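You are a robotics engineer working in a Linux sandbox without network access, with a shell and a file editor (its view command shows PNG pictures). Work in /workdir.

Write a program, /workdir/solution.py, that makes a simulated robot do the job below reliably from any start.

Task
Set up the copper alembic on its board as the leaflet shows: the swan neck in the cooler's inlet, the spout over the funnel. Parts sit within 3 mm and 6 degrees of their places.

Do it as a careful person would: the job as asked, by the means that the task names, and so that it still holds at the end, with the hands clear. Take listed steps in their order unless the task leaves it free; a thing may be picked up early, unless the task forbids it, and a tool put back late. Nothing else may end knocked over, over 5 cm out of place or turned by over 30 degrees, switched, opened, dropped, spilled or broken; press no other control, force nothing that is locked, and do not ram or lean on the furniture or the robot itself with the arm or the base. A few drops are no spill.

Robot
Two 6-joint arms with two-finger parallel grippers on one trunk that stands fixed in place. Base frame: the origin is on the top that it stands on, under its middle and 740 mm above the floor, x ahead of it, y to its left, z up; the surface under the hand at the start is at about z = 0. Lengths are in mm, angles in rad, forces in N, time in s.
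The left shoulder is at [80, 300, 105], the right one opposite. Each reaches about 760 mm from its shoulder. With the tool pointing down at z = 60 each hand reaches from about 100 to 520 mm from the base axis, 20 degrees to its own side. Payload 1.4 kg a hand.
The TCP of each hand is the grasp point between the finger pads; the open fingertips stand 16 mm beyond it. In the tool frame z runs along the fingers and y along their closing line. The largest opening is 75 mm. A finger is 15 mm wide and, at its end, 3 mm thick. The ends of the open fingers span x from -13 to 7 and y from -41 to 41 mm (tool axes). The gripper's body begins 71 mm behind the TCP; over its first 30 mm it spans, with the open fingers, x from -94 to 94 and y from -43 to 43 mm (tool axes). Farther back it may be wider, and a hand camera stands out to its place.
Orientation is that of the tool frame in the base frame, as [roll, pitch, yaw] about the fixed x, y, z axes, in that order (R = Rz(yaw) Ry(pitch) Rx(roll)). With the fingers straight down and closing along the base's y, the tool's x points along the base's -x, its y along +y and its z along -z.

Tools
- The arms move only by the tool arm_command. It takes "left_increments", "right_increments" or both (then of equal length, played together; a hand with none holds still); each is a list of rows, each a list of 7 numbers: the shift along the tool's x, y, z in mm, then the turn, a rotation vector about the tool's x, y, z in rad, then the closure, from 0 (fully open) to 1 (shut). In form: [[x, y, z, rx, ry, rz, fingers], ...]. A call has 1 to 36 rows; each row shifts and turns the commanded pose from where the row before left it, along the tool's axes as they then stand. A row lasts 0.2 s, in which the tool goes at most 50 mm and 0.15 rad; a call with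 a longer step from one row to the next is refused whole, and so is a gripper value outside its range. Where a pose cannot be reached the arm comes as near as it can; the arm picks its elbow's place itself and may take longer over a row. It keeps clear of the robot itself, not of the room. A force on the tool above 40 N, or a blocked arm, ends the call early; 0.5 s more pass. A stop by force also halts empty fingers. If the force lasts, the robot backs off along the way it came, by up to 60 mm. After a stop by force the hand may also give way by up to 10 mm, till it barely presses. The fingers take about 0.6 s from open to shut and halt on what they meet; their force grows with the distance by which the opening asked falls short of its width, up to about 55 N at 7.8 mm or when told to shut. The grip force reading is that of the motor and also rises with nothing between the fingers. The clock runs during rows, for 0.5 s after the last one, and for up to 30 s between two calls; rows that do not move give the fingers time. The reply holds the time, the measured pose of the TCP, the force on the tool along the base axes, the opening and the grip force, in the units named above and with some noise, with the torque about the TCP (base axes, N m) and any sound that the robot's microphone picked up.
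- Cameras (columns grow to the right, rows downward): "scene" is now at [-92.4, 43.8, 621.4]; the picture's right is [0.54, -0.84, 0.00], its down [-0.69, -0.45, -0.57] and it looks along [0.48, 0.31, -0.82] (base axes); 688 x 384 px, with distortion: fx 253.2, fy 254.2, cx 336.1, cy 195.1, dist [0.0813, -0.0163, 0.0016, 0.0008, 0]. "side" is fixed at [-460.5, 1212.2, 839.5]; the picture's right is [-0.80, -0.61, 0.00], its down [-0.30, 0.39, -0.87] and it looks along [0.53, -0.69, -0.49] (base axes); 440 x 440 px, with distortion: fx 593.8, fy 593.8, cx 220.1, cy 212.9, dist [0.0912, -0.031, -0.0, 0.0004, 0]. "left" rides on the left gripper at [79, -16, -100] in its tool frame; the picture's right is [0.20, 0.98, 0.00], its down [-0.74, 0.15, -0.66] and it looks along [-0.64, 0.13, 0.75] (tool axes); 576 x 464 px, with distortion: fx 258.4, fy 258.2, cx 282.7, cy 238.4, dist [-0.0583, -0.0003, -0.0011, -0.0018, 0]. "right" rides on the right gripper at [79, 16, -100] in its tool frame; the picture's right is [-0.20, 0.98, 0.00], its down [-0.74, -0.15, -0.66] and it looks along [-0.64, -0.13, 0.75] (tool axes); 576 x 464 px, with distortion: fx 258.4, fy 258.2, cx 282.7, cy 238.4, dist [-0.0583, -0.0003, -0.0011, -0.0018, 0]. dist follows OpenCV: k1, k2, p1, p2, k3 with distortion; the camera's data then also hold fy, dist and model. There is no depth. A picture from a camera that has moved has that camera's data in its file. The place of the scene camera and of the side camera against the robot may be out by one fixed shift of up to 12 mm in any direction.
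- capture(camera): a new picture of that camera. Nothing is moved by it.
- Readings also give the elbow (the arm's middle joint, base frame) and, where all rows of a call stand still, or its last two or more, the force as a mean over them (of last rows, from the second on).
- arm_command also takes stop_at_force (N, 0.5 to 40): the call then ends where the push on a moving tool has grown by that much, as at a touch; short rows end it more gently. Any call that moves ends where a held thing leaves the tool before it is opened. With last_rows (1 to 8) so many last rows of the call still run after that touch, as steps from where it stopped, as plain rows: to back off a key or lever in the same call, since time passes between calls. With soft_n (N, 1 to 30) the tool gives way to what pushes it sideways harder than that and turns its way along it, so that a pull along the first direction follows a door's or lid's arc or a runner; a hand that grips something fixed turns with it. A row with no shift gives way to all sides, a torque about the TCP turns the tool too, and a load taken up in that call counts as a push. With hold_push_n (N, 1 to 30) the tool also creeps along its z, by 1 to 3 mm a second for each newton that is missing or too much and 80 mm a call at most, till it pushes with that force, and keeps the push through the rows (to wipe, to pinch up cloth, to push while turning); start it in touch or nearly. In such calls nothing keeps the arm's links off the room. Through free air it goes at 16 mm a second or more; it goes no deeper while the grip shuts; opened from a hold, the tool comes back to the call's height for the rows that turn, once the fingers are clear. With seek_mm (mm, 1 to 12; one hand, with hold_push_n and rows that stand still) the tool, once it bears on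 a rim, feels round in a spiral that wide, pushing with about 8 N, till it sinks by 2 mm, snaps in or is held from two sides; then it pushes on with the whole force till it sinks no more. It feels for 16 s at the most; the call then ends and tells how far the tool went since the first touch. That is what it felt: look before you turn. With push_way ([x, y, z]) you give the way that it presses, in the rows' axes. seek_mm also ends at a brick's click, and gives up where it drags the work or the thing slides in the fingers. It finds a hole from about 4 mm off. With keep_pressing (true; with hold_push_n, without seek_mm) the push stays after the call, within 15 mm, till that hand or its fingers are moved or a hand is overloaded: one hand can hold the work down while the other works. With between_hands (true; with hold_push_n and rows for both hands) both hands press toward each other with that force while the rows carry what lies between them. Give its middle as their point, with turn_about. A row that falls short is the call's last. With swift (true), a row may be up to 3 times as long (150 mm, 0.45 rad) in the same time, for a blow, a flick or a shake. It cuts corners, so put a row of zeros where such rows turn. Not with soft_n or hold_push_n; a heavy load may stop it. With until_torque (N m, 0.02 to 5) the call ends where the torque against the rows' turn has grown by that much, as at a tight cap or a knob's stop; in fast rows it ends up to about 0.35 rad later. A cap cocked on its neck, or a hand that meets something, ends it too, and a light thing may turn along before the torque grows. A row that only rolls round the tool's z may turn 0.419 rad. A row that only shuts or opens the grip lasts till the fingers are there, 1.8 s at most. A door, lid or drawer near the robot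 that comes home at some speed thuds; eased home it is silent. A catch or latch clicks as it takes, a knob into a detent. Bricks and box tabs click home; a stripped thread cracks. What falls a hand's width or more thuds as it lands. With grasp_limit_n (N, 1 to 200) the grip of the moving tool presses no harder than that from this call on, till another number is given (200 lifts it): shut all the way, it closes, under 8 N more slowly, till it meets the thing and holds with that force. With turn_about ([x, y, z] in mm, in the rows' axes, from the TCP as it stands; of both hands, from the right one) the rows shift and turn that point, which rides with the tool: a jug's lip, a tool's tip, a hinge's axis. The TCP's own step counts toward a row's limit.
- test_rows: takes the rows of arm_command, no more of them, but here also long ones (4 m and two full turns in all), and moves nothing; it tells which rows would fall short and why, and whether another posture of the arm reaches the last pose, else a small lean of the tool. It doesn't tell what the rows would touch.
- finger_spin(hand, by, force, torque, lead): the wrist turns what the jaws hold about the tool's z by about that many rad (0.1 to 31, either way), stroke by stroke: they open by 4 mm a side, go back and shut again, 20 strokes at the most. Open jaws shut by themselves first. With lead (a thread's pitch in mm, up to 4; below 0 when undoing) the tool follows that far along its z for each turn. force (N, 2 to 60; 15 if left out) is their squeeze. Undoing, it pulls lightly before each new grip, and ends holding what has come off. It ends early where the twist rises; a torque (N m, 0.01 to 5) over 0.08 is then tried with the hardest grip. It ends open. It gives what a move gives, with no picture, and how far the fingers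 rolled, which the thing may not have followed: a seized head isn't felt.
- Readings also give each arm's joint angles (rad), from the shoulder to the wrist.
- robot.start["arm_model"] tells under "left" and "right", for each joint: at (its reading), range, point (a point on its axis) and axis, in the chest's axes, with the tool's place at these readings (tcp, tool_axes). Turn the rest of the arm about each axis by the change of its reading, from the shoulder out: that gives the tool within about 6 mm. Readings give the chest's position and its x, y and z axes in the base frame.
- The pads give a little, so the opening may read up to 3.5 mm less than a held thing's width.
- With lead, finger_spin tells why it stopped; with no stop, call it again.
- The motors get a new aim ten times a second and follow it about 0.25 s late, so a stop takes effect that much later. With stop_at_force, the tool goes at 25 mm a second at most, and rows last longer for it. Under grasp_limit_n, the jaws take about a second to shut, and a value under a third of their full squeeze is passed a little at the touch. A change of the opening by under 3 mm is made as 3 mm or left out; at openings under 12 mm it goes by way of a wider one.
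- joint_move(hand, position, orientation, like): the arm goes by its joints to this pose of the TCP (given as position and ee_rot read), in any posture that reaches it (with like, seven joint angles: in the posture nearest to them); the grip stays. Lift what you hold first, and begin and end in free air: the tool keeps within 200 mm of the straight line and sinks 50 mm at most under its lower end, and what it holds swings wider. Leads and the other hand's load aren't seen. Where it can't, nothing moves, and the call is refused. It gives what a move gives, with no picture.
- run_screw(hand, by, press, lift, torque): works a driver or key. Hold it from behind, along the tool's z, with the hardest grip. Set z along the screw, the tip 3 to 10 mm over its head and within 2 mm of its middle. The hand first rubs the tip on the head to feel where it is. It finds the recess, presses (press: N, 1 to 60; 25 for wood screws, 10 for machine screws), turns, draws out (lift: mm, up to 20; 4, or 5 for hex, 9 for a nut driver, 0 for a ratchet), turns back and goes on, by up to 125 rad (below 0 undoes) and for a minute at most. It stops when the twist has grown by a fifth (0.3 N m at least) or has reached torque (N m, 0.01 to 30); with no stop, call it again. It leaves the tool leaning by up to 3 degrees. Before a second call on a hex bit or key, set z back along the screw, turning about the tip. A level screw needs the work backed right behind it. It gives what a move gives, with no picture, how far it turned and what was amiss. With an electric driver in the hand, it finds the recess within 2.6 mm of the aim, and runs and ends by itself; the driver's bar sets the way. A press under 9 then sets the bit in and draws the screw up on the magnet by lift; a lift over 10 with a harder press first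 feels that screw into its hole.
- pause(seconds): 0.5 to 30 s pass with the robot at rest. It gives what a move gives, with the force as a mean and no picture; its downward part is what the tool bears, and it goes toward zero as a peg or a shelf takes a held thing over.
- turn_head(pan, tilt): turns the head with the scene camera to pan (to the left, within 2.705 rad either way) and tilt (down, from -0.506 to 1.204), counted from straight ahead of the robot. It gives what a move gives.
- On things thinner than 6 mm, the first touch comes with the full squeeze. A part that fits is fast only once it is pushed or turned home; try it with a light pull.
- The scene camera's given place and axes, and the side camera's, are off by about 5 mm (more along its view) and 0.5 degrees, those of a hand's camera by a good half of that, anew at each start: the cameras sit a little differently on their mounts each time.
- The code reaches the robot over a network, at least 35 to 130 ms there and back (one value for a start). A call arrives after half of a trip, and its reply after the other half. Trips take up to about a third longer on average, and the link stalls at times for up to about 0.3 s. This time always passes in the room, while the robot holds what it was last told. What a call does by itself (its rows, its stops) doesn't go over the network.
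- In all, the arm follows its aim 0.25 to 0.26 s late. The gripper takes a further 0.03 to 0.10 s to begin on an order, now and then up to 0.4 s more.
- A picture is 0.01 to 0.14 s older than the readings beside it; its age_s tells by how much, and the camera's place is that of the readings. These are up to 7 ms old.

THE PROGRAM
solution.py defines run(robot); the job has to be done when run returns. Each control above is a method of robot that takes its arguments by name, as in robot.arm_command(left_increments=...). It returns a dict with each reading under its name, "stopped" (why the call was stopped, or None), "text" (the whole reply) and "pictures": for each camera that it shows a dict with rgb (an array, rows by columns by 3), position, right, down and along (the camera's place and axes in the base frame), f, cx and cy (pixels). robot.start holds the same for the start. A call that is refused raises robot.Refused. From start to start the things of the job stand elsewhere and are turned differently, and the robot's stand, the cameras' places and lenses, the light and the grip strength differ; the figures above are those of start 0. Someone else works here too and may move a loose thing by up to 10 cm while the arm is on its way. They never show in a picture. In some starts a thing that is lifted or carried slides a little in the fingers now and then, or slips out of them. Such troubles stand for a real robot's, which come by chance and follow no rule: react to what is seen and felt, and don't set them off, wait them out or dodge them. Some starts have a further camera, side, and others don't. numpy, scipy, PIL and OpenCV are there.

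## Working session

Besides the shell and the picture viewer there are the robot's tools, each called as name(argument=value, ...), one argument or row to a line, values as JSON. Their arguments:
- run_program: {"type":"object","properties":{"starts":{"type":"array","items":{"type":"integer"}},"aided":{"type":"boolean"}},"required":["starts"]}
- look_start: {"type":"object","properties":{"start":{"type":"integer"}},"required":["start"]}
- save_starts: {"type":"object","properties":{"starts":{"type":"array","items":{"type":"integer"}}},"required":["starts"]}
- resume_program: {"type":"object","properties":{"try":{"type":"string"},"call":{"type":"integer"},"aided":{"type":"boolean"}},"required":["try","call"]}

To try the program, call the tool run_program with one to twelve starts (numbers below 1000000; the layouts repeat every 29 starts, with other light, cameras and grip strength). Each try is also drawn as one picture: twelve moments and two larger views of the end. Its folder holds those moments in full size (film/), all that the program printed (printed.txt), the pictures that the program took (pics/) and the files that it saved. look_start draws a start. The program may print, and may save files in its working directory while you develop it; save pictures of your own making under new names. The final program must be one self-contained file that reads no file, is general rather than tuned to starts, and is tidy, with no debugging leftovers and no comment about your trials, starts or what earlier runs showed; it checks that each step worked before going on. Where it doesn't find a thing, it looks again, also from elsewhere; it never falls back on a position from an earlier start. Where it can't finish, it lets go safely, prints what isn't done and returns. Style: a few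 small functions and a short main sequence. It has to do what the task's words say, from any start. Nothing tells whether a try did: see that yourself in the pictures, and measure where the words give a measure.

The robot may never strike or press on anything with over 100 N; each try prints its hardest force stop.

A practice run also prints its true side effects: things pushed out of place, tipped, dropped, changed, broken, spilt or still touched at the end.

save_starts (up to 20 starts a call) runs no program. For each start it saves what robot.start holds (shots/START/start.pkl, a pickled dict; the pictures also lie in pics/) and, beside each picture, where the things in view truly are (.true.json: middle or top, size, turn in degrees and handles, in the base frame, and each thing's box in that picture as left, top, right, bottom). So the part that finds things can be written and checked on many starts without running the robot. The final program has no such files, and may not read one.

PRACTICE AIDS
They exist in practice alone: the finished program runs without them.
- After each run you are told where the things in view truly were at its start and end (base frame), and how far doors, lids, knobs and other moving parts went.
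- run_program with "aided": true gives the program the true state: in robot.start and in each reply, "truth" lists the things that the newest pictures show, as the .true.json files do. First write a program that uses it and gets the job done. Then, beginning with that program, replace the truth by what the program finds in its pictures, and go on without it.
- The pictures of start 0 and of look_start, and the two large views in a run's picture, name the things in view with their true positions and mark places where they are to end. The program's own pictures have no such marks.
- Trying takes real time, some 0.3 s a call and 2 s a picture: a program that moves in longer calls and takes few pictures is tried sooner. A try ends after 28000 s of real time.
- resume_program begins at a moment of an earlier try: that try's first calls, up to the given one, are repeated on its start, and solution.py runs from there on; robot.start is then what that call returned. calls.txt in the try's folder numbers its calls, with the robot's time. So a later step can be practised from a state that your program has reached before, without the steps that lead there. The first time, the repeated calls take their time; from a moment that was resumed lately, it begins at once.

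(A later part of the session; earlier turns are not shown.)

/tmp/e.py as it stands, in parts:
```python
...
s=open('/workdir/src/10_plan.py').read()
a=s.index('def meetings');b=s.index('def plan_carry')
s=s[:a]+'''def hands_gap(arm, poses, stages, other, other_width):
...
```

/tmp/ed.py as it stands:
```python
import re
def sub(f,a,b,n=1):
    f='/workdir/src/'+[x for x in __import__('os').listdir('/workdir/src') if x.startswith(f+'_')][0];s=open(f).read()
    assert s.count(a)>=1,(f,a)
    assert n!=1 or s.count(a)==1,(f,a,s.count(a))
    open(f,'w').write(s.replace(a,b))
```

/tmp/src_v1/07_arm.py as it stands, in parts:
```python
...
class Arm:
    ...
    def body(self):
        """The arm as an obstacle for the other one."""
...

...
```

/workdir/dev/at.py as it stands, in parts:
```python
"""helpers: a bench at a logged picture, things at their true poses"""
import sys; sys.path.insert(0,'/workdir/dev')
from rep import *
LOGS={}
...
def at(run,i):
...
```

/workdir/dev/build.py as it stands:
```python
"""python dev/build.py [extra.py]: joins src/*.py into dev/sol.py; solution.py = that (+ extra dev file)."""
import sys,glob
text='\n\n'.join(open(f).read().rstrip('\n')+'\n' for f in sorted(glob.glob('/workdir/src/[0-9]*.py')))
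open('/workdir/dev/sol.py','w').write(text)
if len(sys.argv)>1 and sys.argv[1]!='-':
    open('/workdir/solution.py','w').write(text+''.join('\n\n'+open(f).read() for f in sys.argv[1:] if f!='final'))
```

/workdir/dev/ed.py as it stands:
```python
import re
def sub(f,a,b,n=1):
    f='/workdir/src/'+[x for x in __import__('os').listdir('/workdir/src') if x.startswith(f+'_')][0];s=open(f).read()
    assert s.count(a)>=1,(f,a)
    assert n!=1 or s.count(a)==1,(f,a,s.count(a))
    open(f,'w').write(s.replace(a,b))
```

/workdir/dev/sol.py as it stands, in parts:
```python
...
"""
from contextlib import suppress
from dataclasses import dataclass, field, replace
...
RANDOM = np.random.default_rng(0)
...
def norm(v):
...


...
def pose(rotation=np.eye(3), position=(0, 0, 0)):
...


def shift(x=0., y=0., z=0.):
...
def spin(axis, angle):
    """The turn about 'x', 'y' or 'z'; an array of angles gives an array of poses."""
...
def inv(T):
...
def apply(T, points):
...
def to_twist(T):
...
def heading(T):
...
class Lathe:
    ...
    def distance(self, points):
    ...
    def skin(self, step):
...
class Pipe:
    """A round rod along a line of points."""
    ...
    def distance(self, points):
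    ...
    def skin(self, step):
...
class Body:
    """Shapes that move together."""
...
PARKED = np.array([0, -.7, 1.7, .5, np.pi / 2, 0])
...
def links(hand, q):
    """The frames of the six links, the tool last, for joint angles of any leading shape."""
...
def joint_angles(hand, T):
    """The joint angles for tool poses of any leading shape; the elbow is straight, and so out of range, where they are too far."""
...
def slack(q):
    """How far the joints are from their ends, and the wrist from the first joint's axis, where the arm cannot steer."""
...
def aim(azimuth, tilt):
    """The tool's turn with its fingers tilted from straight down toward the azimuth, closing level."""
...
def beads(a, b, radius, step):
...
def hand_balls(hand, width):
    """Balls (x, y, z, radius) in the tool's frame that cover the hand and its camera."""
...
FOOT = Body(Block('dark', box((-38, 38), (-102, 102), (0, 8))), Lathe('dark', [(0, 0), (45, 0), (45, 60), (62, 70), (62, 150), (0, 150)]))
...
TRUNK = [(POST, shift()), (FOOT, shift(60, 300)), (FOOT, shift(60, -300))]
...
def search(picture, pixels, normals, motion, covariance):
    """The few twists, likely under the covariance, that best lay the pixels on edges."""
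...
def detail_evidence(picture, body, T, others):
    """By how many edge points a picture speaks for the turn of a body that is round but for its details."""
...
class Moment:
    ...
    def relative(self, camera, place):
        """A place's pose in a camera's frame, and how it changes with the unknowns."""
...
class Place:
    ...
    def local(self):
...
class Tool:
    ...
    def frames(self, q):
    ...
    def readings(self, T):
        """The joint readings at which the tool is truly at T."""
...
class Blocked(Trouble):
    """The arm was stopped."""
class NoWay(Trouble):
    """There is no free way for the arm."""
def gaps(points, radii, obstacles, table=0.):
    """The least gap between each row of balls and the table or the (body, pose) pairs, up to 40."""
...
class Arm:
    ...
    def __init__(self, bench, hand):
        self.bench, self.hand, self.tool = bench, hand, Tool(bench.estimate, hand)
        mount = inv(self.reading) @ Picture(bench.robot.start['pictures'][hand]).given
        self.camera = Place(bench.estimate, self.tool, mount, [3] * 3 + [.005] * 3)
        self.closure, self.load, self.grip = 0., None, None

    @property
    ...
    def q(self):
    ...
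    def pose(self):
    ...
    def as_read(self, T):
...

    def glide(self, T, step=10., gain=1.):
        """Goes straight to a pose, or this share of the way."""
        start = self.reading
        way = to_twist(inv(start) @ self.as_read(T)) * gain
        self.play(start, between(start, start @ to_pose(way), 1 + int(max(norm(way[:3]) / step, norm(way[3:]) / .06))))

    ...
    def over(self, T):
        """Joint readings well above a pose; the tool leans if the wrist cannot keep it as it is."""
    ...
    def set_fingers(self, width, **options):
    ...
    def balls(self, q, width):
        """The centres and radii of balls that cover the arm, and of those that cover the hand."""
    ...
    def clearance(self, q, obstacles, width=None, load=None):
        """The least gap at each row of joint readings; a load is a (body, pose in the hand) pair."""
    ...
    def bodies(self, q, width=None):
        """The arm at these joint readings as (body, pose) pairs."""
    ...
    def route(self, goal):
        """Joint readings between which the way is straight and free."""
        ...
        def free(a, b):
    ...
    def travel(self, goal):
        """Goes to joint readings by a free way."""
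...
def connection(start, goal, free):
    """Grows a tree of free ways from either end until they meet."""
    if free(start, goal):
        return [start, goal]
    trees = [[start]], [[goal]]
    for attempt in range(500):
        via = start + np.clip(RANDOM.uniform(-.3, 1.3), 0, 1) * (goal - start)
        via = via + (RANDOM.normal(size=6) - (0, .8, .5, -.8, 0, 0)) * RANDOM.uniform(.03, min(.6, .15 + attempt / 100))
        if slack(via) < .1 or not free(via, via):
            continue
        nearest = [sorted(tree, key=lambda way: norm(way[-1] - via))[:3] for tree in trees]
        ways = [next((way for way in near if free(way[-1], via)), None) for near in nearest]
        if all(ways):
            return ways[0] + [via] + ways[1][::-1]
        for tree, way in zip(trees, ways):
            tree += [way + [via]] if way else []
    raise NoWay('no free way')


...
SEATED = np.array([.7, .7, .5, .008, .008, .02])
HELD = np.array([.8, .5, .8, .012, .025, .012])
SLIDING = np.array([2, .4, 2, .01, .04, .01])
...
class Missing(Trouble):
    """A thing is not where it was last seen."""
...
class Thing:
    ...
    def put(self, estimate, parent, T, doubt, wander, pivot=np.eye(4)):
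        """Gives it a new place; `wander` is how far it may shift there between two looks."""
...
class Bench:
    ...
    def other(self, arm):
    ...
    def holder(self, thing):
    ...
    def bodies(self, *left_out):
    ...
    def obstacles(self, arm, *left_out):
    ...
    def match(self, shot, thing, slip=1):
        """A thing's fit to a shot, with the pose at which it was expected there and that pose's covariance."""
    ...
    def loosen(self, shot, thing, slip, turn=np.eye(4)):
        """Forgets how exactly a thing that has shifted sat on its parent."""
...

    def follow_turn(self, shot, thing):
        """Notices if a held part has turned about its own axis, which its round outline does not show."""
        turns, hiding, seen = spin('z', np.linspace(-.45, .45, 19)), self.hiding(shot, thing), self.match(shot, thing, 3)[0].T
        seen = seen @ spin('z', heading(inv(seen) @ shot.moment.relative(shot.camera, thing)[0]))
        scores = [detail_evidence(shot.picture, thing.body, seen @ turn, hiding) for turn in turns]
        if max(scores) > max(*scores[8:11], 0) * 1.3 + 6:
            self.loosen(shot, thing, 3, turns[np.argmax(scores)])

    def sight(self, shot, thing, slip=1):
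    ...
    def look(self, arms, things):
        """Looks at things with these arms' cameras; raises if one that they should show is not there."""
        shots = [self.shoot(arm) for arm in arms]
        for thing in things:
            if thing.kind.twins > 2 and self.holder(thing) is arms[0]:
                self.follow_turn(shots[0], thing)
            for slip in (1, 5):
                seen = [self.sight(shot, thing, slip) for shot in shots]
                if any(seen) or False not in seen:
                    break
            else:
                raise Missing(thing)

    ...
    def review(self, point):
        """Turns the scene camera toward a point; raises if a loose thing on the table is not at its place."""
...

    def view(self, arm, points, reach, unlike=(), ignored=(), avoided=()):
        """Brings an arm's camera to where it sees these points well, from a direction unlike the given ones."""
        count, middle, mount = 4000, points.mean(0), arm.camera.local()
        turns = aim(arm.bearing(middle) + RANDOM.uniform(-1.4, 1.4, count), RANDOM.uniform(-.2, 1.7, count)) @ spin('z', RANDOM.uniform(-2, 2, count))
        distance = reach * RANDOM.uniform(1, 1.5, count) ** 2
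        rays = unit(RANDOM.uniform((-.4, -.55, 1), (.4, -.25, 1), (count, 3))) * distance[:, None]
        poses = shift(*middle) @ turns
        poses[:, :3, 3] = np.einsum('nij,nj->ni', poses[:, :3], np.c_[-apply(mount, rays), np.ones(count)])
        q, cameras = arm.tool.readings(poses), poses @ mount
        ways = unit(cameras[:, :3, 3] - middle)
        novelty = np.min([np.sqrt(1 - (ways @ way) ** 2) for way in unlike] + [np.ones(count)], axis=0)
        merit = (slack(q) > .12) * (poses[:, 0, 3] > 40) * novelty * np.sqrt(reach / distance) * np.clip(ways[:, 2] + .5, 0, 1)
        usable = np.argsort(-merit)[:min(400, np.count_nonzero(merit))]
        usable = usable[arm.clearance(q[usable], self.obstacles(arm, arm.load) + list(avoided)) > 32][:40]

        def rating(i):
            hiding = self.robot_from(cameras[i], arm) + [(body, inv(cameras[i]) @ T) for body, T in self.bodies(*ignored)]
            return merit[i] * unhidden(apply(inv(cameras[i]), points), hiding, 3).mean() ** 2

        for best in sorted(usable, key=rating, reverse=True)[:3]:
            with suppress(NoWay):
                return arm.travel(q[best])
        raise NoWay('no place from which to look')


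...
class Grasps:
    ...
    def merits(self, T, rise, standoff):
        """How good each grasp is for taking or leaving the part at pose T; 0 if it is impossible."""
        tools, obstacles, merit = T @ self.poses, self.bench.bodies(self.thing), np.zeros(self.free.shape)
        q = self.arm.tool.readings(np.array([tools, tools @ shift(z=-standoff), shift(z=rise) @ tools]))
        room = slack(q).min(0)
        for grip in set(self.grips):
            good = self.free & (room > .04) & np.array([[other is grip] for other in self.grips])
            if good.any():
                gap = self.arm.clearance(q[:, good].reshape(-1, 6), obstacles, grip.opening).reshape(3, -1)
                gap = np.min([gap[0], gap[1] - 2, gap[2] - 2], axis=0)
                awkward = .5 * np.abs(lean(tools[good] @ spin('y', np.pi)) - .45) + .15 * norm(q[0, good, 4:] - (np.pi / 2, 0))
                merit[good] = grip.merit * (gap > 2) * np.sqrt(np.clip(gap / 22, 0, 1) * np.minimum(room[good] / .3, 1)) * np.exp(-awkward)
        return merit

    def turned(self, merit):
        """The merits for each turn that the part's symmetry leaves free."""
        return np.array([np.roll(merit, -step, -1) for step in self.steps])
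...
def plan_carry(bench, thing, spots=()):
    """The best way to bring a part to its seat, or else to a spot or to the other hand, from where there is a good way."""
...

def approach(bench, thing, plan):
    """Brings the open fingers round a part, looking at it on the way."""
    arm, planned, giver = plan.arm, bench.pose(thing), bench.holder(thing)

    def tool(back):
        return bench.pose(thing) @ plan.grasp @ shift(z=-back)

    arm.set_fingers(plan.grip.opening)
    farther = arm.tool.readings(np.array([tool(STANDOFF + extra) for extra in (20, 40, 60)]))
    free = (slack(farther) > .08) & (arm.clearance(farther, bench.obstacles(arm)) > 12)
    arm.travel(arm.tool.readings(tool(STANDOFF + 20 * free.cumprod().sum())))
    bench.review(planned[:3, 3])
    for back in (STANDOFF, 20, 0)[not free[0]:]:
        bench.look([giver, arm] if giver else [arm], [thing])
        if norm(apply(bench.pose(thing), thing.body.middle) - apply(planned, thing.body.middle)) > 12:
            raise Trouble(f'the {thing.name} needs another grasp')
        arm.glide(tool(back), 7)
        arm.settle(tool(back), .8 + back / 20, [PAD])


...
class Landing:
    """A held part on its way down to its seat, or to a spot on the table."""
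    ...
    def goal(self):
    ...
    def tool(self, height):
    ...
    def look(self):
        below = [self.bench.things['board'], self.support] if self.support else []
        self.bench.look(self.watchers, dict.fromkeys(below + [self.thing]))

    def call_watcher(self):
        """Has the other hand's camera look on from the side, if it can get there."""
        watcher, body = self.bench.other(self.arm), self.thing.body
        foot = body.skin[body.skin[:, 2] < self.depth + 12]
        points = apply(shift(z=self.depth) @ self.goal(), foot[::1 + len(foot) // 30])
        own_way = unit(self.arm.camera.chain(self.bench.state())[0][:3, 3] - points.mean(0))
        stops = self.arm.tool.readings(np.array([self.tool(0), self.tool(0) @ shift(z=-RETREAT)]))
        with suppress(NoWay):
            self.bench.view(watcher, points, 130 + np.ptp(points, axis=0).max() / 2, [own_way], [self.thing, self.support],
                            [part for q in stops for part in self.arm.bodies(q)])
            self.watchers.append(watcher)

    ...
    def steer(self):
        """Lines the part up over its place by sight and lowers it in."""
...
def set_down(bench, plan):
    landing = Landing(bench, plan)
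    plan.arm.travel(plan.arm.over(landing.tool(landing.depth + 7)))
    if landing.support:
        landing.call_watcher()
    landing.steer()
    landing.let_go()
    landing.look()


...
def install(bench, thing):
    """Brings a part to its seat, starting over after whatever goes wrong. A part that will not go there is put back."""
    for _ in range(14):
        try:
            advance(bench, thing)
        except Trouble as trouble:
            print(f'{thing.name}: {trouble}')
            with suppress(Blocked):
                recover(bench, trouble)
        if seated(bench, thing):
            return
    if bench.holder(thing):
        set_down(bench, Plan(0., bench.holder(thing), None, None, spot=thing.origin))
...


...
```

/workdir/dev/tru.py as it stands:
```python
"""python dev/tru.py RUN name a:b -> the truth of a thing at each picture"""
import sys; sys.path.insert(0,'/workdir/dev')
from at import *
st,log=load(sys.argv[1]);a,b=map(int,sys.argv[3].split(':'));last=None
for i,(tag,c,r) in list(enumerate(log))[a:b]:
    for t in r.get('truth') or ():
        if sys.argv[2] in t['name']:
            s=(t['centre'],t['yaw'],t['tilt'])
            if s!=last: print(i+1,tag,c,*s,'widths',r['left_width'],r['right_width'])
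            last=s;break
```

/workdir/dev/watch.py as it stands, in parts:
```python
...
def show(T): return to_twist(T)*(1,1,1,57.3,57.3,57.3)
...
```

View /tmp/a.png

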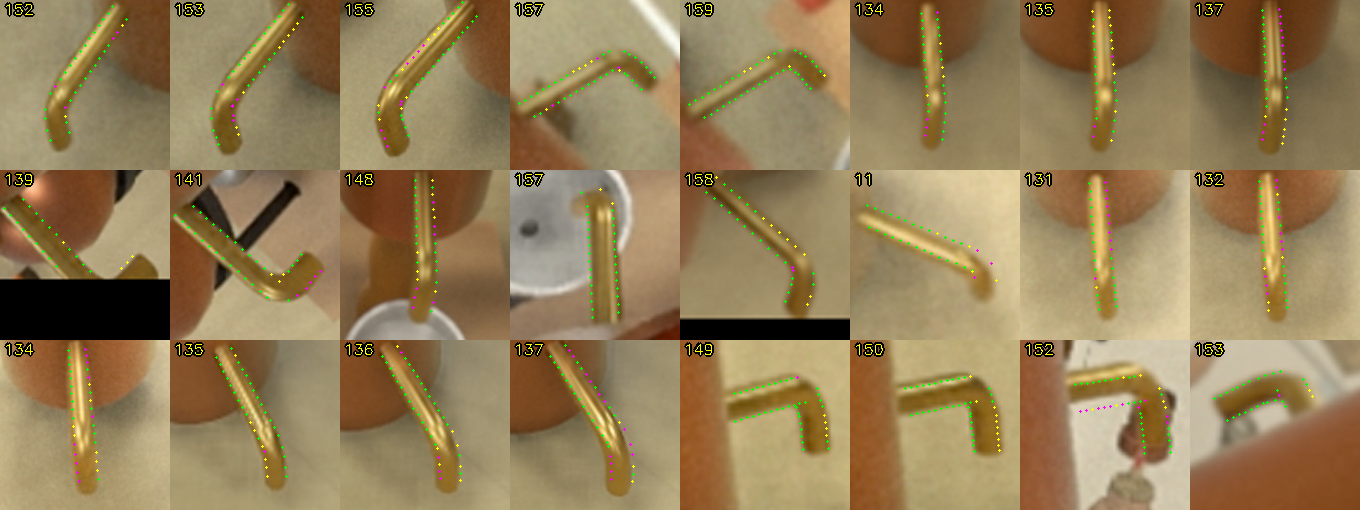

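```bash
cd /workdir; export OMP_NUM_THREADS=1 OPENBLAS_NUM_THREADS=1; python - <<'E'
import sys; sys.path.insert(0,'/workdir/dev')
from ed import sub
sub('03',"Pipe('brass', 2.6, [(0, -28, 23), (0, -53.4, 18.6), (0, -57.3, 13.6), (0, -57.3, 6)])","Pipe('brass', 2.5, [(0, -28, 28.5), (0, -54.5, 24.5), (0, -57.3, 20), (0, -57.3, 10)])")
E
python dev/build.py
cat > /tmp/t4.py <<'E'
import sys; sys.path.insert(0,'/workdir/dev')
from at import *
np.set_printoptions(precision=2,suppress=True,linewidth=200)
b,shot=at('021_start66',76);a=b.arms[1];t=b.things['column']
T=b.pose(t);a.load=t;a.grip=t.kind.grips[0];t.put(b.estimate,a.tool,inv(a.pose)@T,HELD,SLIDING)
p=plan_carry(b,t);L=Landing(b,p);g=a.over(L.tool(L.depth+7))
print(p.merit,a.q,slack(a.q),g,slack(g),'left',b.arms[0].q)
load=(t.body,t.place.local());obs=b.obstacles(a,t);q=np.linspace(a.q,g,12)
print(a.clearance(q,obs,load=load),slack(q),(a.tool.frames(q)[5]@load[1])[:,2,2])
for k in range(3):
    try: print(len(a.route(g)))
    except NoWay as e: print(e)
b,shot=at('021_start73',131);a=b.arms[1];print(a.q,a.pose[:3,3],a.pose[:3,:3].T,slack(a.q))
arm,hand=a.balls(a.q[None],68);P=hand[0][0];d=FOOT.distance(P-(60,-300,0))-hand[1];i=d.argmin();print('hand gap',d.min(),hand_balls('right',68)[i],P[i]-(60,-300,0))
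P=arm[0][0];d=FOOT.distance(P-(60,-300,0))-arm[1];print(d)
E
ulimit -v 1900000; timeout 500 python /tmp/t4.py; grep -n "reach" runs/021_start73/printed.txt | cut -c1-200 | head -5; grep -c "reach" runs/021_*/printed.txt runs/019_*/printed.txt
```

```text
0.5961850840569201 [ 0.44 -0.36  2.4   0.52  1.6   0.1 ] 0.6422595355690827 [-0.13 -0.68  1.73  1.49  1.61  0.11] 0.040000000000000036 left [ 0.01 -0.68  1.69  0.49  1.57 -0.  ]
[20.3  23.67 17.97 16.15 16.49 26.37 21.1  17.91  7.55  7.34 -1.06 21.4 ] [0.64 0.63 0.62 0.59 0.56 0.53 0.48 0.39 0.31 0.22 0.13 0.04] [1. 1. 1. 1. 1. 1. 1. 1. 1. 1. 1. 1.]
no free way
no free way
5
[-1.56 -0.06  2.2   1.29  1.49  0.35] [  90.6 -435.1   69.2] [[ 0.33  0.9   0.29]
 [ 0.94 -0.34 -0.02]
 [ 0.08  0.28 -0.96]] 0.24977746806592038
hand gap 36.011635594968425 [ -8.  -21.6 -78.   18. ] [   1.53 -157.01  141.93]
[ 17.8   56.23  94.66 133.09 171.52 225.96 203.85 181.74 162.91 151.   147.33 152.35 140.12  94.93]
4:   [457 take bottle] right hand out of reach, approached as far as the arm can: row 4 (row 4: the arm would meet the robot's body; short by 6.0 mm and 0.0 rad)
5:   [458 take bottle] right hand out of reach, approached as far as the arm can: row 1 (row 1: the arm would meet the robot's body; short by 4.0 mm and 0.0 rad)
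6:   [459 take bottle] right hand out of reach, approached as far as the arm can: row 1 (row 1: the arm would meet the robot's body; short by 5.0 mm and 0.0 rad)
7:   [461 take bottle] right hand out of reach, approached as far as the arm can: row 1 (row 1: the arm would meet the robot's body; short by 7.0 mm and 0.0 rad)
8:   [462 take bottle] right hand out of reach, approached as far as the arm can: row 1 (row 1: the arm would meet the robot's body; short by 6.0 mm and 0.0 rad)
runs/021_start66/printed.txt:0
runs/021_start72/printed.txt:0
runs/021_start73/printed.txt:57
runs/021_start82/printed.txt:0
runs/019_start61/printed.txt:0
runs/019_start63/printed.txt:0
runs/019_start65/printed.txt:0
runs/019_start75/printed.txt:3
```

```bash
cd /workdir; cat dev/near.py | head -30; cat > dev/selfc.py <<'E'
import pickle
def run(robot):
    b=Bench(robot);R=np.random.default_rng(1);out=[]
    for arm in b.arms: arm.travel(np.r_[arm.q[0], PARKED[1:]])
    arm=b.arms[1];arm.set_fingers(68)
    for q1 in (0.,-1.2,1.3):
        arm.travel(np.r_[q1,PARKED[1:]])
        n=0
        while n<230:
            T=aim(-0.+arm.q[0]+R.uniform(-1.5,1.5),R.uniform(-.7,1.2))@spin('z',R.uniform(-2,2)*(R.uniform()<.5))
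            a=arm.q[0]+R.uniform(-.5,.5);r=R.uniform(70,300);T[:3,3]=60+r*np.cos(a),-300+r*np.sin(a),R.uniform(20,330) if R.uniform()<.4 else R.uniform(20,110)
            q=joint_angles('right',T)
            if slack(q)<.03: continue
            f=links('right',q);H=hand_balls('right',68);P=apply(f[5],H[:,:3])
            up=Body(Pipe('dark',46,[f[1][:3,3],f[2][:3,3]]))
            g=gaps(P[None],H[:,3],[(up,np.eye(4))]+TRUNK,-99)[0]
            g2=min(min((body.distance(apply(inv(X),P),200)-H[:,3]).min() for body,X in [(up,np.eye(4))]+TRUNK),200)
            if not 0<g2<75: continue
            n+=1
            try: t=robot.test_rows(right_increments=[[*to_twist(inv(arm.reading)@T).tolist(),arm.closure]])['text']
            except robot.Refused as e: t='refused %s'%e
            out.append((q,T,g2,t))
    pickle.dump(out,open('self.pkl','wb'))
    from collections import Counter
    import re
    print(Counter(re.sub(r'[-\d.]+','#',o[3])[:170] for o in out).most_common(6))
E
python dev/build.py dev/selfc.py
```

```text
np.set_printoptions(suppress=True,linewidth=200,precision=1)
def gap_of(bench,ql,qr,wr):
    l,r=bench.arms
    return r.clearance(qr[None],l.bodies(ql),wr)[0]
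def run(robot):
    bench=Bench(robot);bench.floor=150
    for arm in bench.arms: arm.travel(np.r_[arm.q[0], PARKED[1:]])
    l,r=bench.arms;C=shift(330,0,330)
    cases=[('facing parallel',aim(-1.2,1.4),aim(1.2,1.4),14,14),('facing crossed',aim(-1.2,1.4),aim(1.2,1.4)@spin('z',1.57),50,44),
           ('right angle crossed',aim(-1.,.75),aim(1.,1.3)@spin('z',-1.57),50,44),('crossed narrow',aim(-1.2,1.4),aim(1.2,1.4)@spin('z',1.57),18,40)]
    for name,A,B,wl,wr in cases:
        try:
            park(bench);l.set_fingers(wl);r.set_fingers(wr)
            l.travel(l.tool.readings(C@A));r.travel(r.tool.readings(C@B@shift(z=-90)))
            rows=[[0,0,3,0,0,0,r.closure]]*36
            rep=robot.test_rows(right_increments=rows)
            print(name,[x for x in rep['text'].split('\n') if not x.startswith(('clock','left_','right_','chest','head'))][0][:330])
            print('   model gaps',{k:round(gap_of(bench,l.q,r.tool.readings(r.pose@shift(z=3*k)),wr)) for k in range(12,37,2)})
        except Trouble as t: print(name,t)
```

run_program(
  starts=[0],
  aided=true,
)

```text
start 0: the program ran to its end; ended at 105 s after 696 calls; force stops 0; side effects: none; picture: runs/022_start0/film.png
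truly, at the start (base frame, mm): still board middle [298.0, 186.0, 12.0], turned 143.0 degrees; spirit burner middle [119.0, 429.0, 26.0], turned -21.0 degrees; burner tripod middle [276.0, 440.0, 40.0], turned 126.0 degrees; copper pot middle [155.0, 590.0, 46.0], turned 11.0 degrees; herb sieve middle [342.0, 607.0, 21.0], turned 42.0 degrees; herb column middle [494.0, 528.0, 31.0], turned -95.0 degrees; cooler pillar middle [446.0, -122.0, 84.0], turned -88.0 degrees; receiver bottle middle [297.0, -243.0, 30.0], turned 92.0 degrees; small funnel middle [150.0, -36.0, 42.0], turned -69.0 degrees; coil cooler middle [305.0, -73.0, 50.0], turned 23.0 degrees; swan neck helmet middle [470.0, -76.0, 52.0], turned -63.0 degrees; still thermometer middle [171.0, -92.0, 58.0], turned -69.0 degrees; leaflet middle [605.0, 228.0, 133.0], turned -88.0 degrees; helmet rest middle [444.0, -67.0, 20.0], turned -88.0 degrees; glass rest middle [160.0, -64.0, 20.0], turned -69.0 degrees; stepped side middle [430.0, 715.0, 92.0], turned 180.0 degrees
truly, at the end (base frame, mm): still board middle [298.0, 186.0, 12.0], turned 143.0 degrees; spirit burner middle [119.0, 429.0, 26.0], turned -21.0 degrees; burner tripod middle [276.0, 440.0, 40.0], turned 126.0 degrees; copper pot middle [155.0, 590.0, 46.0], turned 11.0 degrees; herb sieve middle [342.0, 607.0, 21.0], turned 42.0 degrees; herb column middle [494.0, 528.0, 31.0], turned -95.0 degrees; cooler pillar middle [446.0, -122.0, 84.0], turned -88.0 degrees; receiver bottle middle [297.0, -243.0, 30.0], turned 92.0 degrees; small funnel middle [150.0, -36.0, 42.0], turned -69.0 degrees; coil cooler middle [305.0, -73.0, 50.0], turned 23.0 degrees; swan neck helmet middle [470.0, -76.0, 52.0], turned -63.0 degrees;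 still thermometer middle [171.0, -92.0, 58.0], turned -69.0 degrees; glass rest middle [160.0, -64.0, 20.0], turned -69.0 degrees
[('every row is in reach', 639), ("right hand would fall short: row # (row #: the arm would meet the robot's body; short by # mm and # rad; no clear posture reaches the last pose from here; it does with th", 21), ('right hand would fall short: row # (row #: joint # at its end (# is at the shoulder); short by # mm and # rad; another posture of the arm reaches the last pose)', 16), ("right hand would fall short: row # (row #: the arm would meet the robot's body; short by # mm and # rad; no clear posture reaches the last pose from here)", 8), ("right hand would fall short: row # (row #: the arm would meet the robot's body; short by # mm and # rad; another posture of the arm reaches the last pose)", 5), ('right hand would fall short: row # (row #: joint # at its end (# is at the shoulder); short by # mm and # rad; no clear posture reaches the last pose from here; it does w', 1)]
```

```bash
cd /workdir; export OMP_NUM_THREADS=1 OPENBLAS_NUM_THREADS=1; python dev/build.py final; cat > /tmp/t5.py <<'E'
import sys; sys.path.insert(0,'/workdir/dev')
from rep import *
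import re
np.set_printoptions(precision=2,suppress=True,linewidth=200)
D=pickle.load(open('/workdir/runs/022_start0/self.pkl','rb'))
def feats(q,T):
    f=links('right',q);up=Body(Pipe('dark',46,[f[1][:3,3],f[2][:3,3]]));O=dict(up=(up,np.eye(4)),post=TRUNK[0],foot=TRUNK[2])
    H=hand_balls('right',68);P=apply(f[5],H[:,:3]);cam=H[:,0]>20
    X=apply(f[5],beads((76,-25,-86),(76,25,-86),18,18)[:,:3])
    o={}
    for n,(B,M) in O.items():
        d=B.distance(apply(inv(M),P),300)-H[:,3];o[n]=(round(d[~cam].min()),round(d[cam].min()),round((B.distance(apply(inv(M),X),300)-18).min()))
    return o
ok=[]
for q,T,g,t in D:
    if 'body' in t: print(q,feats(q,T),re.search(r'short by ([\d.]+)',t).group(1),'noclear' if 'no clear' in t else '')
    elif 'every' in t: ok.append(feats(q,T))
for n in ('up','post','foot'):
    for k in range(3): print(n,k,np.sort([o[n][k] for o in ok])[:14])
E
ulimit -v 1900000; timeout 500 python /tmp/t5.py
```

```text
[-0.89 -0.51  2.68  0.68  0.84 -1.16] {'up': (51, 53, 57), 'post': (304, 339, 328), 'foot': (52, 18, 8)} 31.0 
[-1.14 -0.66  2.7   0.87  0.54 -1.31] {'up': (32, 34, 38), 'post': (288, 317, 308), 'foot': (31, 17, 13)} 44.0 noclear
[ 1.21 -0.59  2.56  1.13  2.75  1.15] {'up': (45, 11, -8), 'post': (139, 152, 167), 'foot': (29, 10, -11)} 3.0 noclear
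[-0.9  -0.68  2.7   0.97  0.64 -1.37] {'up': (19, 27, 29), 'post': (279, 309, 295), 'foot': (19, 14, 12)} 112.0 noclear
[-0.08 -0.64  2.49  1.17  1.22 -1.24] {'up': (1, 42, 25), 'post': (208, 294, 305), 'foot': (2, 33, 22)} 6.0 noclear
[-1.93 -0.87  2.74  0.85  1.24  0.78] {'up': (10, 41, 26), 'post': (297, 304, 288), 'foot': (12, 28, 14)} 19.0 noclear
[-1.43 -0.94  2.71  0.86  1.31 -1.11] {'up': (13, 33, 33), 'post': (297, 301, 309), 'foot': (17, 30, 27)} 3.0 noclear
[-1.39 -0.78  2.77  0.24  1.02 -0.39] {'up': (73, 35, 58), 'post': (342, 331, 347), 'foot': (57, 31, 30)} 13.0 noclear
[-1.83 -0.73  2.69  0.75  0.47 -1.11] {'up': (47, 31, 39), 'post': (323, 321, 329), 'foot': (41, 24, 27)} 26.0 noclear
[-1.66 -0.68  2.66  1.02  1.47  1.28] {'up': (3, 67, 60), 'post': (301, 346, 314), 'foot': (4, 58, 52)} 31.0 noclear
[-0.59 -0.8   2.69  0.95  1.69 -0.86] {'up': (0, 25, 21), 'post': (274, 308, 310), 'foot': (1, 12, 11)} 30.0 
[-1.24 -0.67  2.75  0.35  0.88 -0.63] {'up': (74, 42, 58), 'post': (347, 334, 340), 'foot': (59, 26, 20)} 23.0 noclear
[-2.01 -0.26  2.59  1.11  0.74 -1.96] {'up': (29, 71, 76), 'post': (325, 331, 330), 'foot': (12, 40, 19)} 23.0 noclear
[-1.77 -0.89  2.91  0.31  1.19 -0.34] {'up': (34, 20, 44), 'post': (316, 290, 314), 'foot': (20, 1, -1)} 107.0 noclear
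[-1.75 -0.37  2.47  1.2   1.51  0.38] {'up': (8, 8, -32), 'post': (303, 290, 261), 'foot': (8, 4, -21)} 28.0 noclear
[-1.31 -0.68  2.63  1.07  1.66  1.63] {'up': (1, 80, 79), 'post': (301, 353, 323), 'foot': (4, 74, 76)} 20.0 noclear
[ 0.76 -0.39  2.66  1.17  0.73 -1.97] {'up': (7, 45, 55), 'post': (75, 200, 188), 'foot': (1, 41, 27)} 40.0 noclear
[ 1.01 -0.21  2.37  1.34  1.34  0.53] {'up': (0, 45, 4), 'post': (82, 139, 125), 'foot': (2, 54, 16)} 14.0 noclear
[ 1.09 -0.62  2.46  1.16  1.34 -1.03] {'up': (6, 37, 20), 'post': (93, 210, 238), 'foot': (6, 20, 11)} 12.0 noclear
[ 0.9  -0.51  2.74  0.77  0.39 -1.33] {'up': (42, 50, 56), 'post': (27, 157, 133), 'foot': (37, 3, -6)} 51.0 
[ 1.28 -0.58  2.46  1.16  1.6   0.89] {'up': (6, 66, 24), 'post': (69, 125, 110), 'foot': (7, 48, 10)} 15.0 noclear
[ 1.76 -0.58  2.59  1.02  1.93  1.27] {'up': (7, 63, 35), 'post': (50, 116, 115), 'foot': (7, 62, 30)} 39.0 noclear
[ 1.66 -0.92  2.8   0.73  2.17  0.76] {'up': (25, 24, 11), 'post': (64, 138, 125), 'foot': (15, 12, -1)} 16.0 noclear
[ 0.8  -0.34  2.51  1.1   1.48  0.6 ] {'up': (5, 36, -5), 'post': (109, 122, 113), 'foot': (8, 22, -15)} 35.0 noclear
[ 1.84 -0.78  2.62  1.02  2.    1.21] {'up': (4, 51, 22), 'post': (54, 135, 129), 'foot': (6, 47, 18)} 23.0 noclear
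[ 1.29 -0.22  2.32  1.28  1.36  0.38] {'up': (25, 32, -5), 'post': (33, 131, 141), 'foot': (25, 44, 7)} 6.0 noclear
[ 1.07 -0.71  2.78  0.43  0.7  -0.64] {'up': (56, 27, 43), 'post': (32, 144, 136), 'foot': (44, 14, 11)} 37.0 noclear
[ 1.82 -0.03  1.88  1.34  2.31  0.22] {'up': (139, 54, 65), 'post': (29, 106, 107), 'foot': (123, 81, 77)} 5.0 noclear
[ 0.27 -0.78  2.75  0.87  0.84 -1.13] {'up': (15, 17, 22), 'post': (135, 254, 250), 'foot': (15, 3, 5)} 146.0 
[ 1.18 -0.32  2.37  1.17  1.53  0.51] {'up': (32, 38, -2), 'post': (66, 130, 121), 'foot': (34, 29, -12)} 7.0 noclear
[ 0.17 -0.89  2.89  0.56  0.66 -0.88] {'up': (20, 28, 45), 'post': (146, 246, 225), 'foot': (7, 4, 10)} 145.0 
[ 1.76 -0.05  2.07  1.44  1.46 -0.41] {'up': (56, 20, 13), 'post': (1, 126, 147), 'foot': (59, 65, 44)} 4.0 noclear
[ 1.62 -0.37  2.49  1.09  1.63 -0.78] {'up': (11, 28, 18), 'post': (32, 153, 186), 'foot': (15, 14, 8)} 41.0 noclear
[ 1.72 -0.16  2.44  1.2   1.88  0.83] {'up': (14, 37, -8), 'post': (38, 118, 153), 'foot': (2, 32, -12)} 29.0 noclear
up 0 [ 3  5  7  7  7  8  8  8  9  9 10 10 10 11]
up 1 [0 0 1 2 2 2 3 3 3 3 4 4 5 5]
up 2 [-35 -31 -29 -28 -28 -25 -19 -16 -13 -12 -12 -12 -10 -10]
post 0 [0 0 1 1 3 4 4 5 5 6 7 7 8 8]
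post 1 [ 7 12 24 25 26 26 29 31 33 35 35 37 39 39]
post 2 [-10  -3   1   2  16  16  18  18  19  20  24  26  26  28]
foot 0 [0 3 3 4 4 5 5 5 5 6 7 7 7 7]
foot 1 [0 0 1 1 1 1 1 2 3 3 3 4 4 4]
foot 2 [-32 -31 -30 -24 -18 -18 -17 -16 -15 -14 -13 -13 -11 -11]
```

```bash
cd /workdir; export OMP_NUM_THREADS=1 OPENBLAS_NUM_THREADS=1; cat > /tmp/t6.py <<'E'
import sys; sys.path.insert(0,'/workdir/dev')
from rep import *
from scipy.optimize import differential_evolution
np.set_printoptions(precision=2,suppress=True,linewidth=200)
D=pickle.load(open('/workdir/runs/022_start0/self.pkl','rb'))
D=[d for d in D if ('body' in d[3] and 'no clear' in d[3]) or 'every' in d[3]]
Q=np.array([d[0] for d in D]+[[-1.56,-.06,2.22,1.29,1.49,.35]]*3);y=np.array(['body' in d[3] for d in D]+[True]*3)
F=links('right',Q);H=hand_balls('right',68)
def seg(P,a,b):
    r=(b-a)[:,None];o=P-a[:,None];s=np.clip((o*r).sum(-1)/(r*r).sum(-1),0,1);return norm(o-s[...,None]*r)
def gap(p):
    balls=np.vstack([H[H[:,0]<20],[p[:4]]]);P=apply(F[5],balls[:,:3])
    a=np.tile([60.,-300,0],(len(Q),1));d1=seg(P,a,a+(0,0,p[4]))-p[5];d2=seg(P,F[1][:,:3,3],F[2][:,:3,3])-p[6]
    d3=seg(P,a*0,a*0+(0,0,p[7]))-p[8]
    return (np.minimum(np.minimum(d1,d2),d3)-balls[:,3]).min(1)
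def loss(p): g=gap(p);return (np.logaddexp(0,np.where(y,g,-g)/4)*np.where(y,5,1)).sum()
r=differential_evolution(loss,[(-20,100),(-40,60),(-140,0),(10,90),(20,220),(30,110),(20,80),(50,400),(30,110)],seed=0,maxiter=45,popsize=10)
g=gap(r.x);print(r.x,r.fun,np.sort(g[y]).round(),np.sort(g[~y])[:30].round(),(g[~y]<10).mean())
E
ulimit -v 1900000; timeout 550 python /tmp/t6.py
```

```text
[  84.53   19.84 -127.91   14.05   21.8   101.82   40.37  134.23   41.06] 213.4315312249029 [-50. -33. -28. -27. -26. -25. -24. -14. -13. -12. -12. -11. -10.  -9.  -8.  -7.  -7.  -6.  -6.  -4.  -3.  -3.  -3.  -2.  -1.  -0.   1.   2.   2.  10.  10.  10.] [-40. -29. -27. -24. -24. -22. -22. -22. -21. -19. -19. -16. -15. -14. -14. -13. -13. -12. -12. -12. -11.  -9.  -9.  -8.  -8.  -6.  -6.  -6.  -6.  -5.] 0.1111111111111111
```

```bash
cd /workdir; export OMP_NUM_THREADS=1 OPENBLAS_NUM_THREADS=1; cat > /tmp/e.py <<'E'
import sys; sys.path.insert(0,'/workdir/dev')
from ed import sub
sub('07',"""    for attempt in range(500):
        via = start + np.clip(RANDOM.uniform(-.3, 1.3), 0, 1) * (goal - start)
        via = via + (RANDOM.normal(size=6) - (0, .8, .5, -.8, 0, 0)) * RANDOM.uniform(.03, min(.6, .15 + attempt / 100))
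        if slack(via) < .1 or not free(via, via):
""","""    for attempt in range(1200):
        if attempt % 2:
            smaller = min(trees, key=len)
            middle, reach = smaller[RANDOM.integers(len(smaller))][-1], .25
        else:
            middle, reach = start + np.clip(RANDOM.uniform(-.3, 1.3), 0, 1) * (goal - start), min(.6, .15 + attempt / 200)
        via = middle + (RANDOM.normal(size=6) - (0, .8, .5, -.8, 0, 0)) * RANDOM.uniform(.03, reach)
        if not free(via, via):
""")
sub('07',"        self.closure, self.load, self.grip = 0., None, None\n","        self.closure, self.load, self.grip, self.shunned = 0., None, None, []\n")
sub('07',"""    def glide(self, T, step=10., gain=1.):""","""    def make_sure_of(self, T):
        \"\"\"Raises unless the robot says that it can go straight to a pose.\"\"\"
        row = [*to_twist(inv(self.reading) @ self.as_read(T)).tolist(), self.closure]
        if 'fall short' in self.bench.robot.test_rows(**{self.hand + '_increments': [row]})['text']:
            raise NoWay('the arm cannot take that pose')

    @contextmanager
    def trying(self, T):
        \"\"\"Shuns the postures near this pose from now on, if what is tried there goes wrong.\"\"\"
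        self.shunned.append(self.tool.readings(T))
        yield
        self.shunned.pop()

    def glide(self, T, step=10., gain=1.):""")
sub('01',"from contextlib import suppress","from contextlib import contextmanager, suppress")
sub('10',"""np.exp(-awkward)
        return merit
""","""np.exp(-awkward)
        for shunned in self.arm.shunned:
            merit *= 1 - .85 * np.exp(-(norm(q[0] - shunned) / .4) ** 2)
        return merit
""")
sub('11',"""    bench.review(planned[:3, 3])
    for back""","""    bench.review(planned[:3, 3])
    arm.make_sure_of(tool(0))
    for back""")
sub('11',"""    approach(bench, thing, plan)
    offset = to_twist(inv(arm.pose @ pad) @ bench.pose(thing) @ plan.grasp @ pad) * (1, 0, 1, 0, 1, 1)
    arm.set_fingers(0, grasp_limit_n=thing.kind.squeeze)
    if abs(arm.width + 1 - plan.grip.width) > 4.5:
        arm.set_fingers(plan.grip.opening)
        raise Missing(thing)
""","""    with arm.trying(bench.pose(thing) @ plan.grasp):
        approach(bench, thing, plan)
        offset = to_twist(inv(arm.pose @ pad) @ bench.pose(thing) @ plan.grasp @ pad) * (1, 0, 1, 0, 1, 1)
        if norm(offset[:3]) > 5:
            raise Blocked('the fingers did not get there')
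        arm.set_fingers(0, grasp_limit_n=thing.kind.squeeze)
        if abs(arm.width + 1 - plan.grip.width) > 4.5:
            arm.set_fingers(plan.grip.opening)
            raise Missing(thing)
""")
sub('11',"""    plan.arm.travel(plan.arm.over(landing.tool(landing.depth + 7)))
    if landing.support:
        landing.call_watcher()
    landing.steer()
""","""    with plan.arm.trying(landing.tool(0)):
        plan.arm.travel(plan.arm.over(landing.tool(landing.depth + 7)))
        plan.arm.make_sure_of(landing.tool(0))
        if landing.support:
            landing.call_watcher()
        landing.steer()
""")
sub('11',"""        watcher, body = self.bench.other(self.arm), self.thing.body
        foot = body.skin[body.skin[:, 2] < self.depth + 12]
        points = apply(shift(z=self.depth) @ self.goal(), foot[::1 + len(foot) // 30])
""","""        watcher, body, T = self.bench.other(self.arm), self.thing.body, shift(z=self.depth) @ self.goal()
        lows = [skin[skin[:, 2] < self.depth + 14] for skin in (shape.skin(4) for shape in body.shapes)]
        points = apply(T, np.vstack([RANDOM.choice(low, 24) for low in lows if len(low)]))
""")
sub('11',"""[part for q in stops for part in self.arm.bodies(q)])""","""[(body, T)] + [part for q in stops for part in self.arm.bodies(q)])""")
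sub('08',"""for body, T in self.bodies(*ignored)]""","""for body, T in self.bodies(*ignored) + list(expected)]""")
sub('08',"ignored=(), avoided=()):\n        \"\"\"Brings an arm's camera to where it sees these points well, from a direction unlike the given ones.\"\"\"","ignored=(), expected=()):\n        \"\"\"Brings an arm's camera to where it sees these points well, from a direction unlike the given ones.\n        Ignored things hide nothing; expected (body, pose) pairs count as if they were there.\"\"\"")
sub('08',"+ list(avoided))","+ list(expected))")
sub('08',"""    def follow_turn(self, shot, thing):
        \"\"\"Notices if a held part has turned about its own axis, which its round outline does not show.\"\"\"
        turns, hiding, seen = spin('z', np.linspace(-.45, .45, 19)), self.hiding(shot, thing), self.match(shot, thing, 3)[0].T
        seen = seen @ spin('z', heading(inv(seen) @ shot.moment.relative(shot.camera, thing)[0]))
        scores = [detail_evidence(shot.picture, thing.body, seen @ turn, hiding) for turn in turns]
        if max(scores) > max(*scores[8:11], 0) * 1.3 + 6:
            self.loosen(shot, thing, 3, turns[np.argmax(scores)])
""","""    def follow_turn(self, shots, thing):
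        \"\"\"Notices if a part has turned about its own axis, which its round outline does not show.\"\"\"
        turns, scores = spin('z', np.linspace(-.45, .45, 19)), np.zeros(19)
        for shot in shots:
            (match, expected, _), hiding = self.match(shot, thing, 3), self.hiding(shot, thing)
            seen = match.T @ spin('z', heading(inv(match.T) @ expected))
            scores += [detail_evidence(shot.picture, thing.body, seen @ turn, hiding) for turn in turns]
        if scores.max() > max(*scores[8:11], 0) * 1.3 + 6:
            self.loosen(shots[0], thing, 3, turns[scores.argmax()])
""")
sub('08',"""        \"\"\"Looks at things with these arms' cameras; raises if one that they should show is not there.\"\"\"""","""        \"\"\"Looks at things, most closely at the last, with these arms' cameras; raises if one that they should show is not there.\"\"\"""")
sub('08',"""            if thing.kind.twins > 2 and self.holder(thing) is arms[0]:
                self.follow_turn(shots[0], thing)
""","""            if thing is things[-1] and thing.kind.twins > 2:
                self.follow_turn(shots, thing)
""")
sub('11',"dict.fromkeys(below + [self.thing]))","[*dict.fromkeys(below), self.thing])")
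sub('12',"""    for _ in range(14):
        try:""","""    for arm in bench.arms:
        arm.shunned.clear()
    for _ in range(14):
        try:""")
E
python /tmp/e.py; python dev/build.py; sed -i 's/for k in range(3):/for k in range(8):/; s/try: print(len(a.route(g)))/try: t0=time.time();print(len(a.route(g)),round(time.time()-t0,1))/; s/^b,shot=at(.021_start73.*//; s/^arm,hand=.*//; s/^P=arm.*//; 2a import time' /tmp/t4.py; ulimit -v 1900000; timeout 500 python /tmp/t4.py
```

```text
0.5961850840569201 [ 0.44 -0.36  2.4   0.52  1.6   0.1 ] 0.6422595355690827 [-0.13 -0.68  1.73  1.49  1.61  0.11] 0.040000000000000036 left [ 0.01 -0.68  1.69  0.49  1.57 -0.  ]
[20.3  23.67 17.97 16.15 16.49 26.37 21.1  17.91  7.55  7.34 -1.06 21.4 ] [0.64 0.63 0.62 0.59 0.56 0.53 0.48 0.39 0.31 0.22 0.13 0.04] [1. 1. 1. 1. 1. 1. 1. 1. 1. 1. 1. 1.]
5 0.4
4 0.2
5 0.2
6 0.3
4 0.2
4 0.1
4 0.6
4 0.3
```

```bash
cd /workdir; ls runs/021_start72; sed -n '648,668p' runs/021_start72/calls.txt | cut -c1-260; grep -h "release" runs/021_*/trace.txt runs/019_*/trace.txt | awk '{printf "%s/%s ", $3,$5}'
```

```text
calls.txt
film
film.png
log.pkl
pics
printed.txt
solution.py
trace.txt
648 970.4 s arm_command
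649 970.5 s capture
650 970.6 s capture
651 973.8 s arm_command
652 974.8 s arm_command
653 975.7 s arm_command
654 976.7 s arm_command
655 977.9 s arm_command
656 978.0 s capture
657 978.1 s capture
658 981.5 s arm_command
659 982.3 s arm_command
660 983.1 s arm_command
661 984.5 s arm_command
662 986.0 s arm_command
663 986.1 s capture
664 986.2 s capture
665 992.5 s arm_command
666 997.5 s arm_command
667 998.9 s turn_head
668 999.0 s capture
0.22/0.27 0.35/0.95 0.83/0.46 0.27/0.29 0.31/0.17 0.86/0.23 0.28/0.21 0.38/0.40 0.09/0.34 0.39/0.54 0.26/0.32 0.15/0.36 0.10/0.08 0.32/0.71 0.61/3.44 0.31/0.14 0.20/0.18 0.32/1.03 0.39/0.62 0.29/0.99 0.30/1.03 0.08/1.14 0.35/0.74 0.26/0.13 0.24/0.82 0.28/1.09 0.17/0.86 0.65/0.71 0.31/0.26 0.14/0.44 0.34/0.55 0.11/0.67 0.59/0.63 0.23/1.25 1.76/-0.16 0.38/0.52 0.24/1.16 0.69/-0.26 0.28/1.04 0.34/0.51 0.29/0.47 0.17/0.15 0.16/0.96 0.06/0.91 0.39/0.67 0.68/0.67 0.24/0.12 0.30/0.51 0.39/0.70 0.24/0.40 0.05/0.42 0.09/0.56 0.26/1.13 0.35/0.33 0.31/0.54 0.28/0.91 1.10/0.16 0.34/0.15 0.31/0.86 0.25/0.40 0.24/0.13 0.47/1.31 0.35/0.37 0.28/0.21 0.19/0.21 0.11/1.36 0.12/0.52 0.35/0.58 0.65/0.46 0.25/-0.38 0.07/0.15 0.26/0.22 0.56/3.33 0.25/0.77 0.19/0.75 0.28/0.42 
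```

```bash
cd /workdir; python - <<'E'
import sys; sys.path.insert(0,'/workdir/dev')
from ed import sub
sub('11',"shift(z=-.6) @ local, 2 * SEATED","shift(z=-min(self.offset()[1], 4)) @ local, 2 * SEATED")
E
python dev/build.py dev/watch.py
```

```text
(no output)
```

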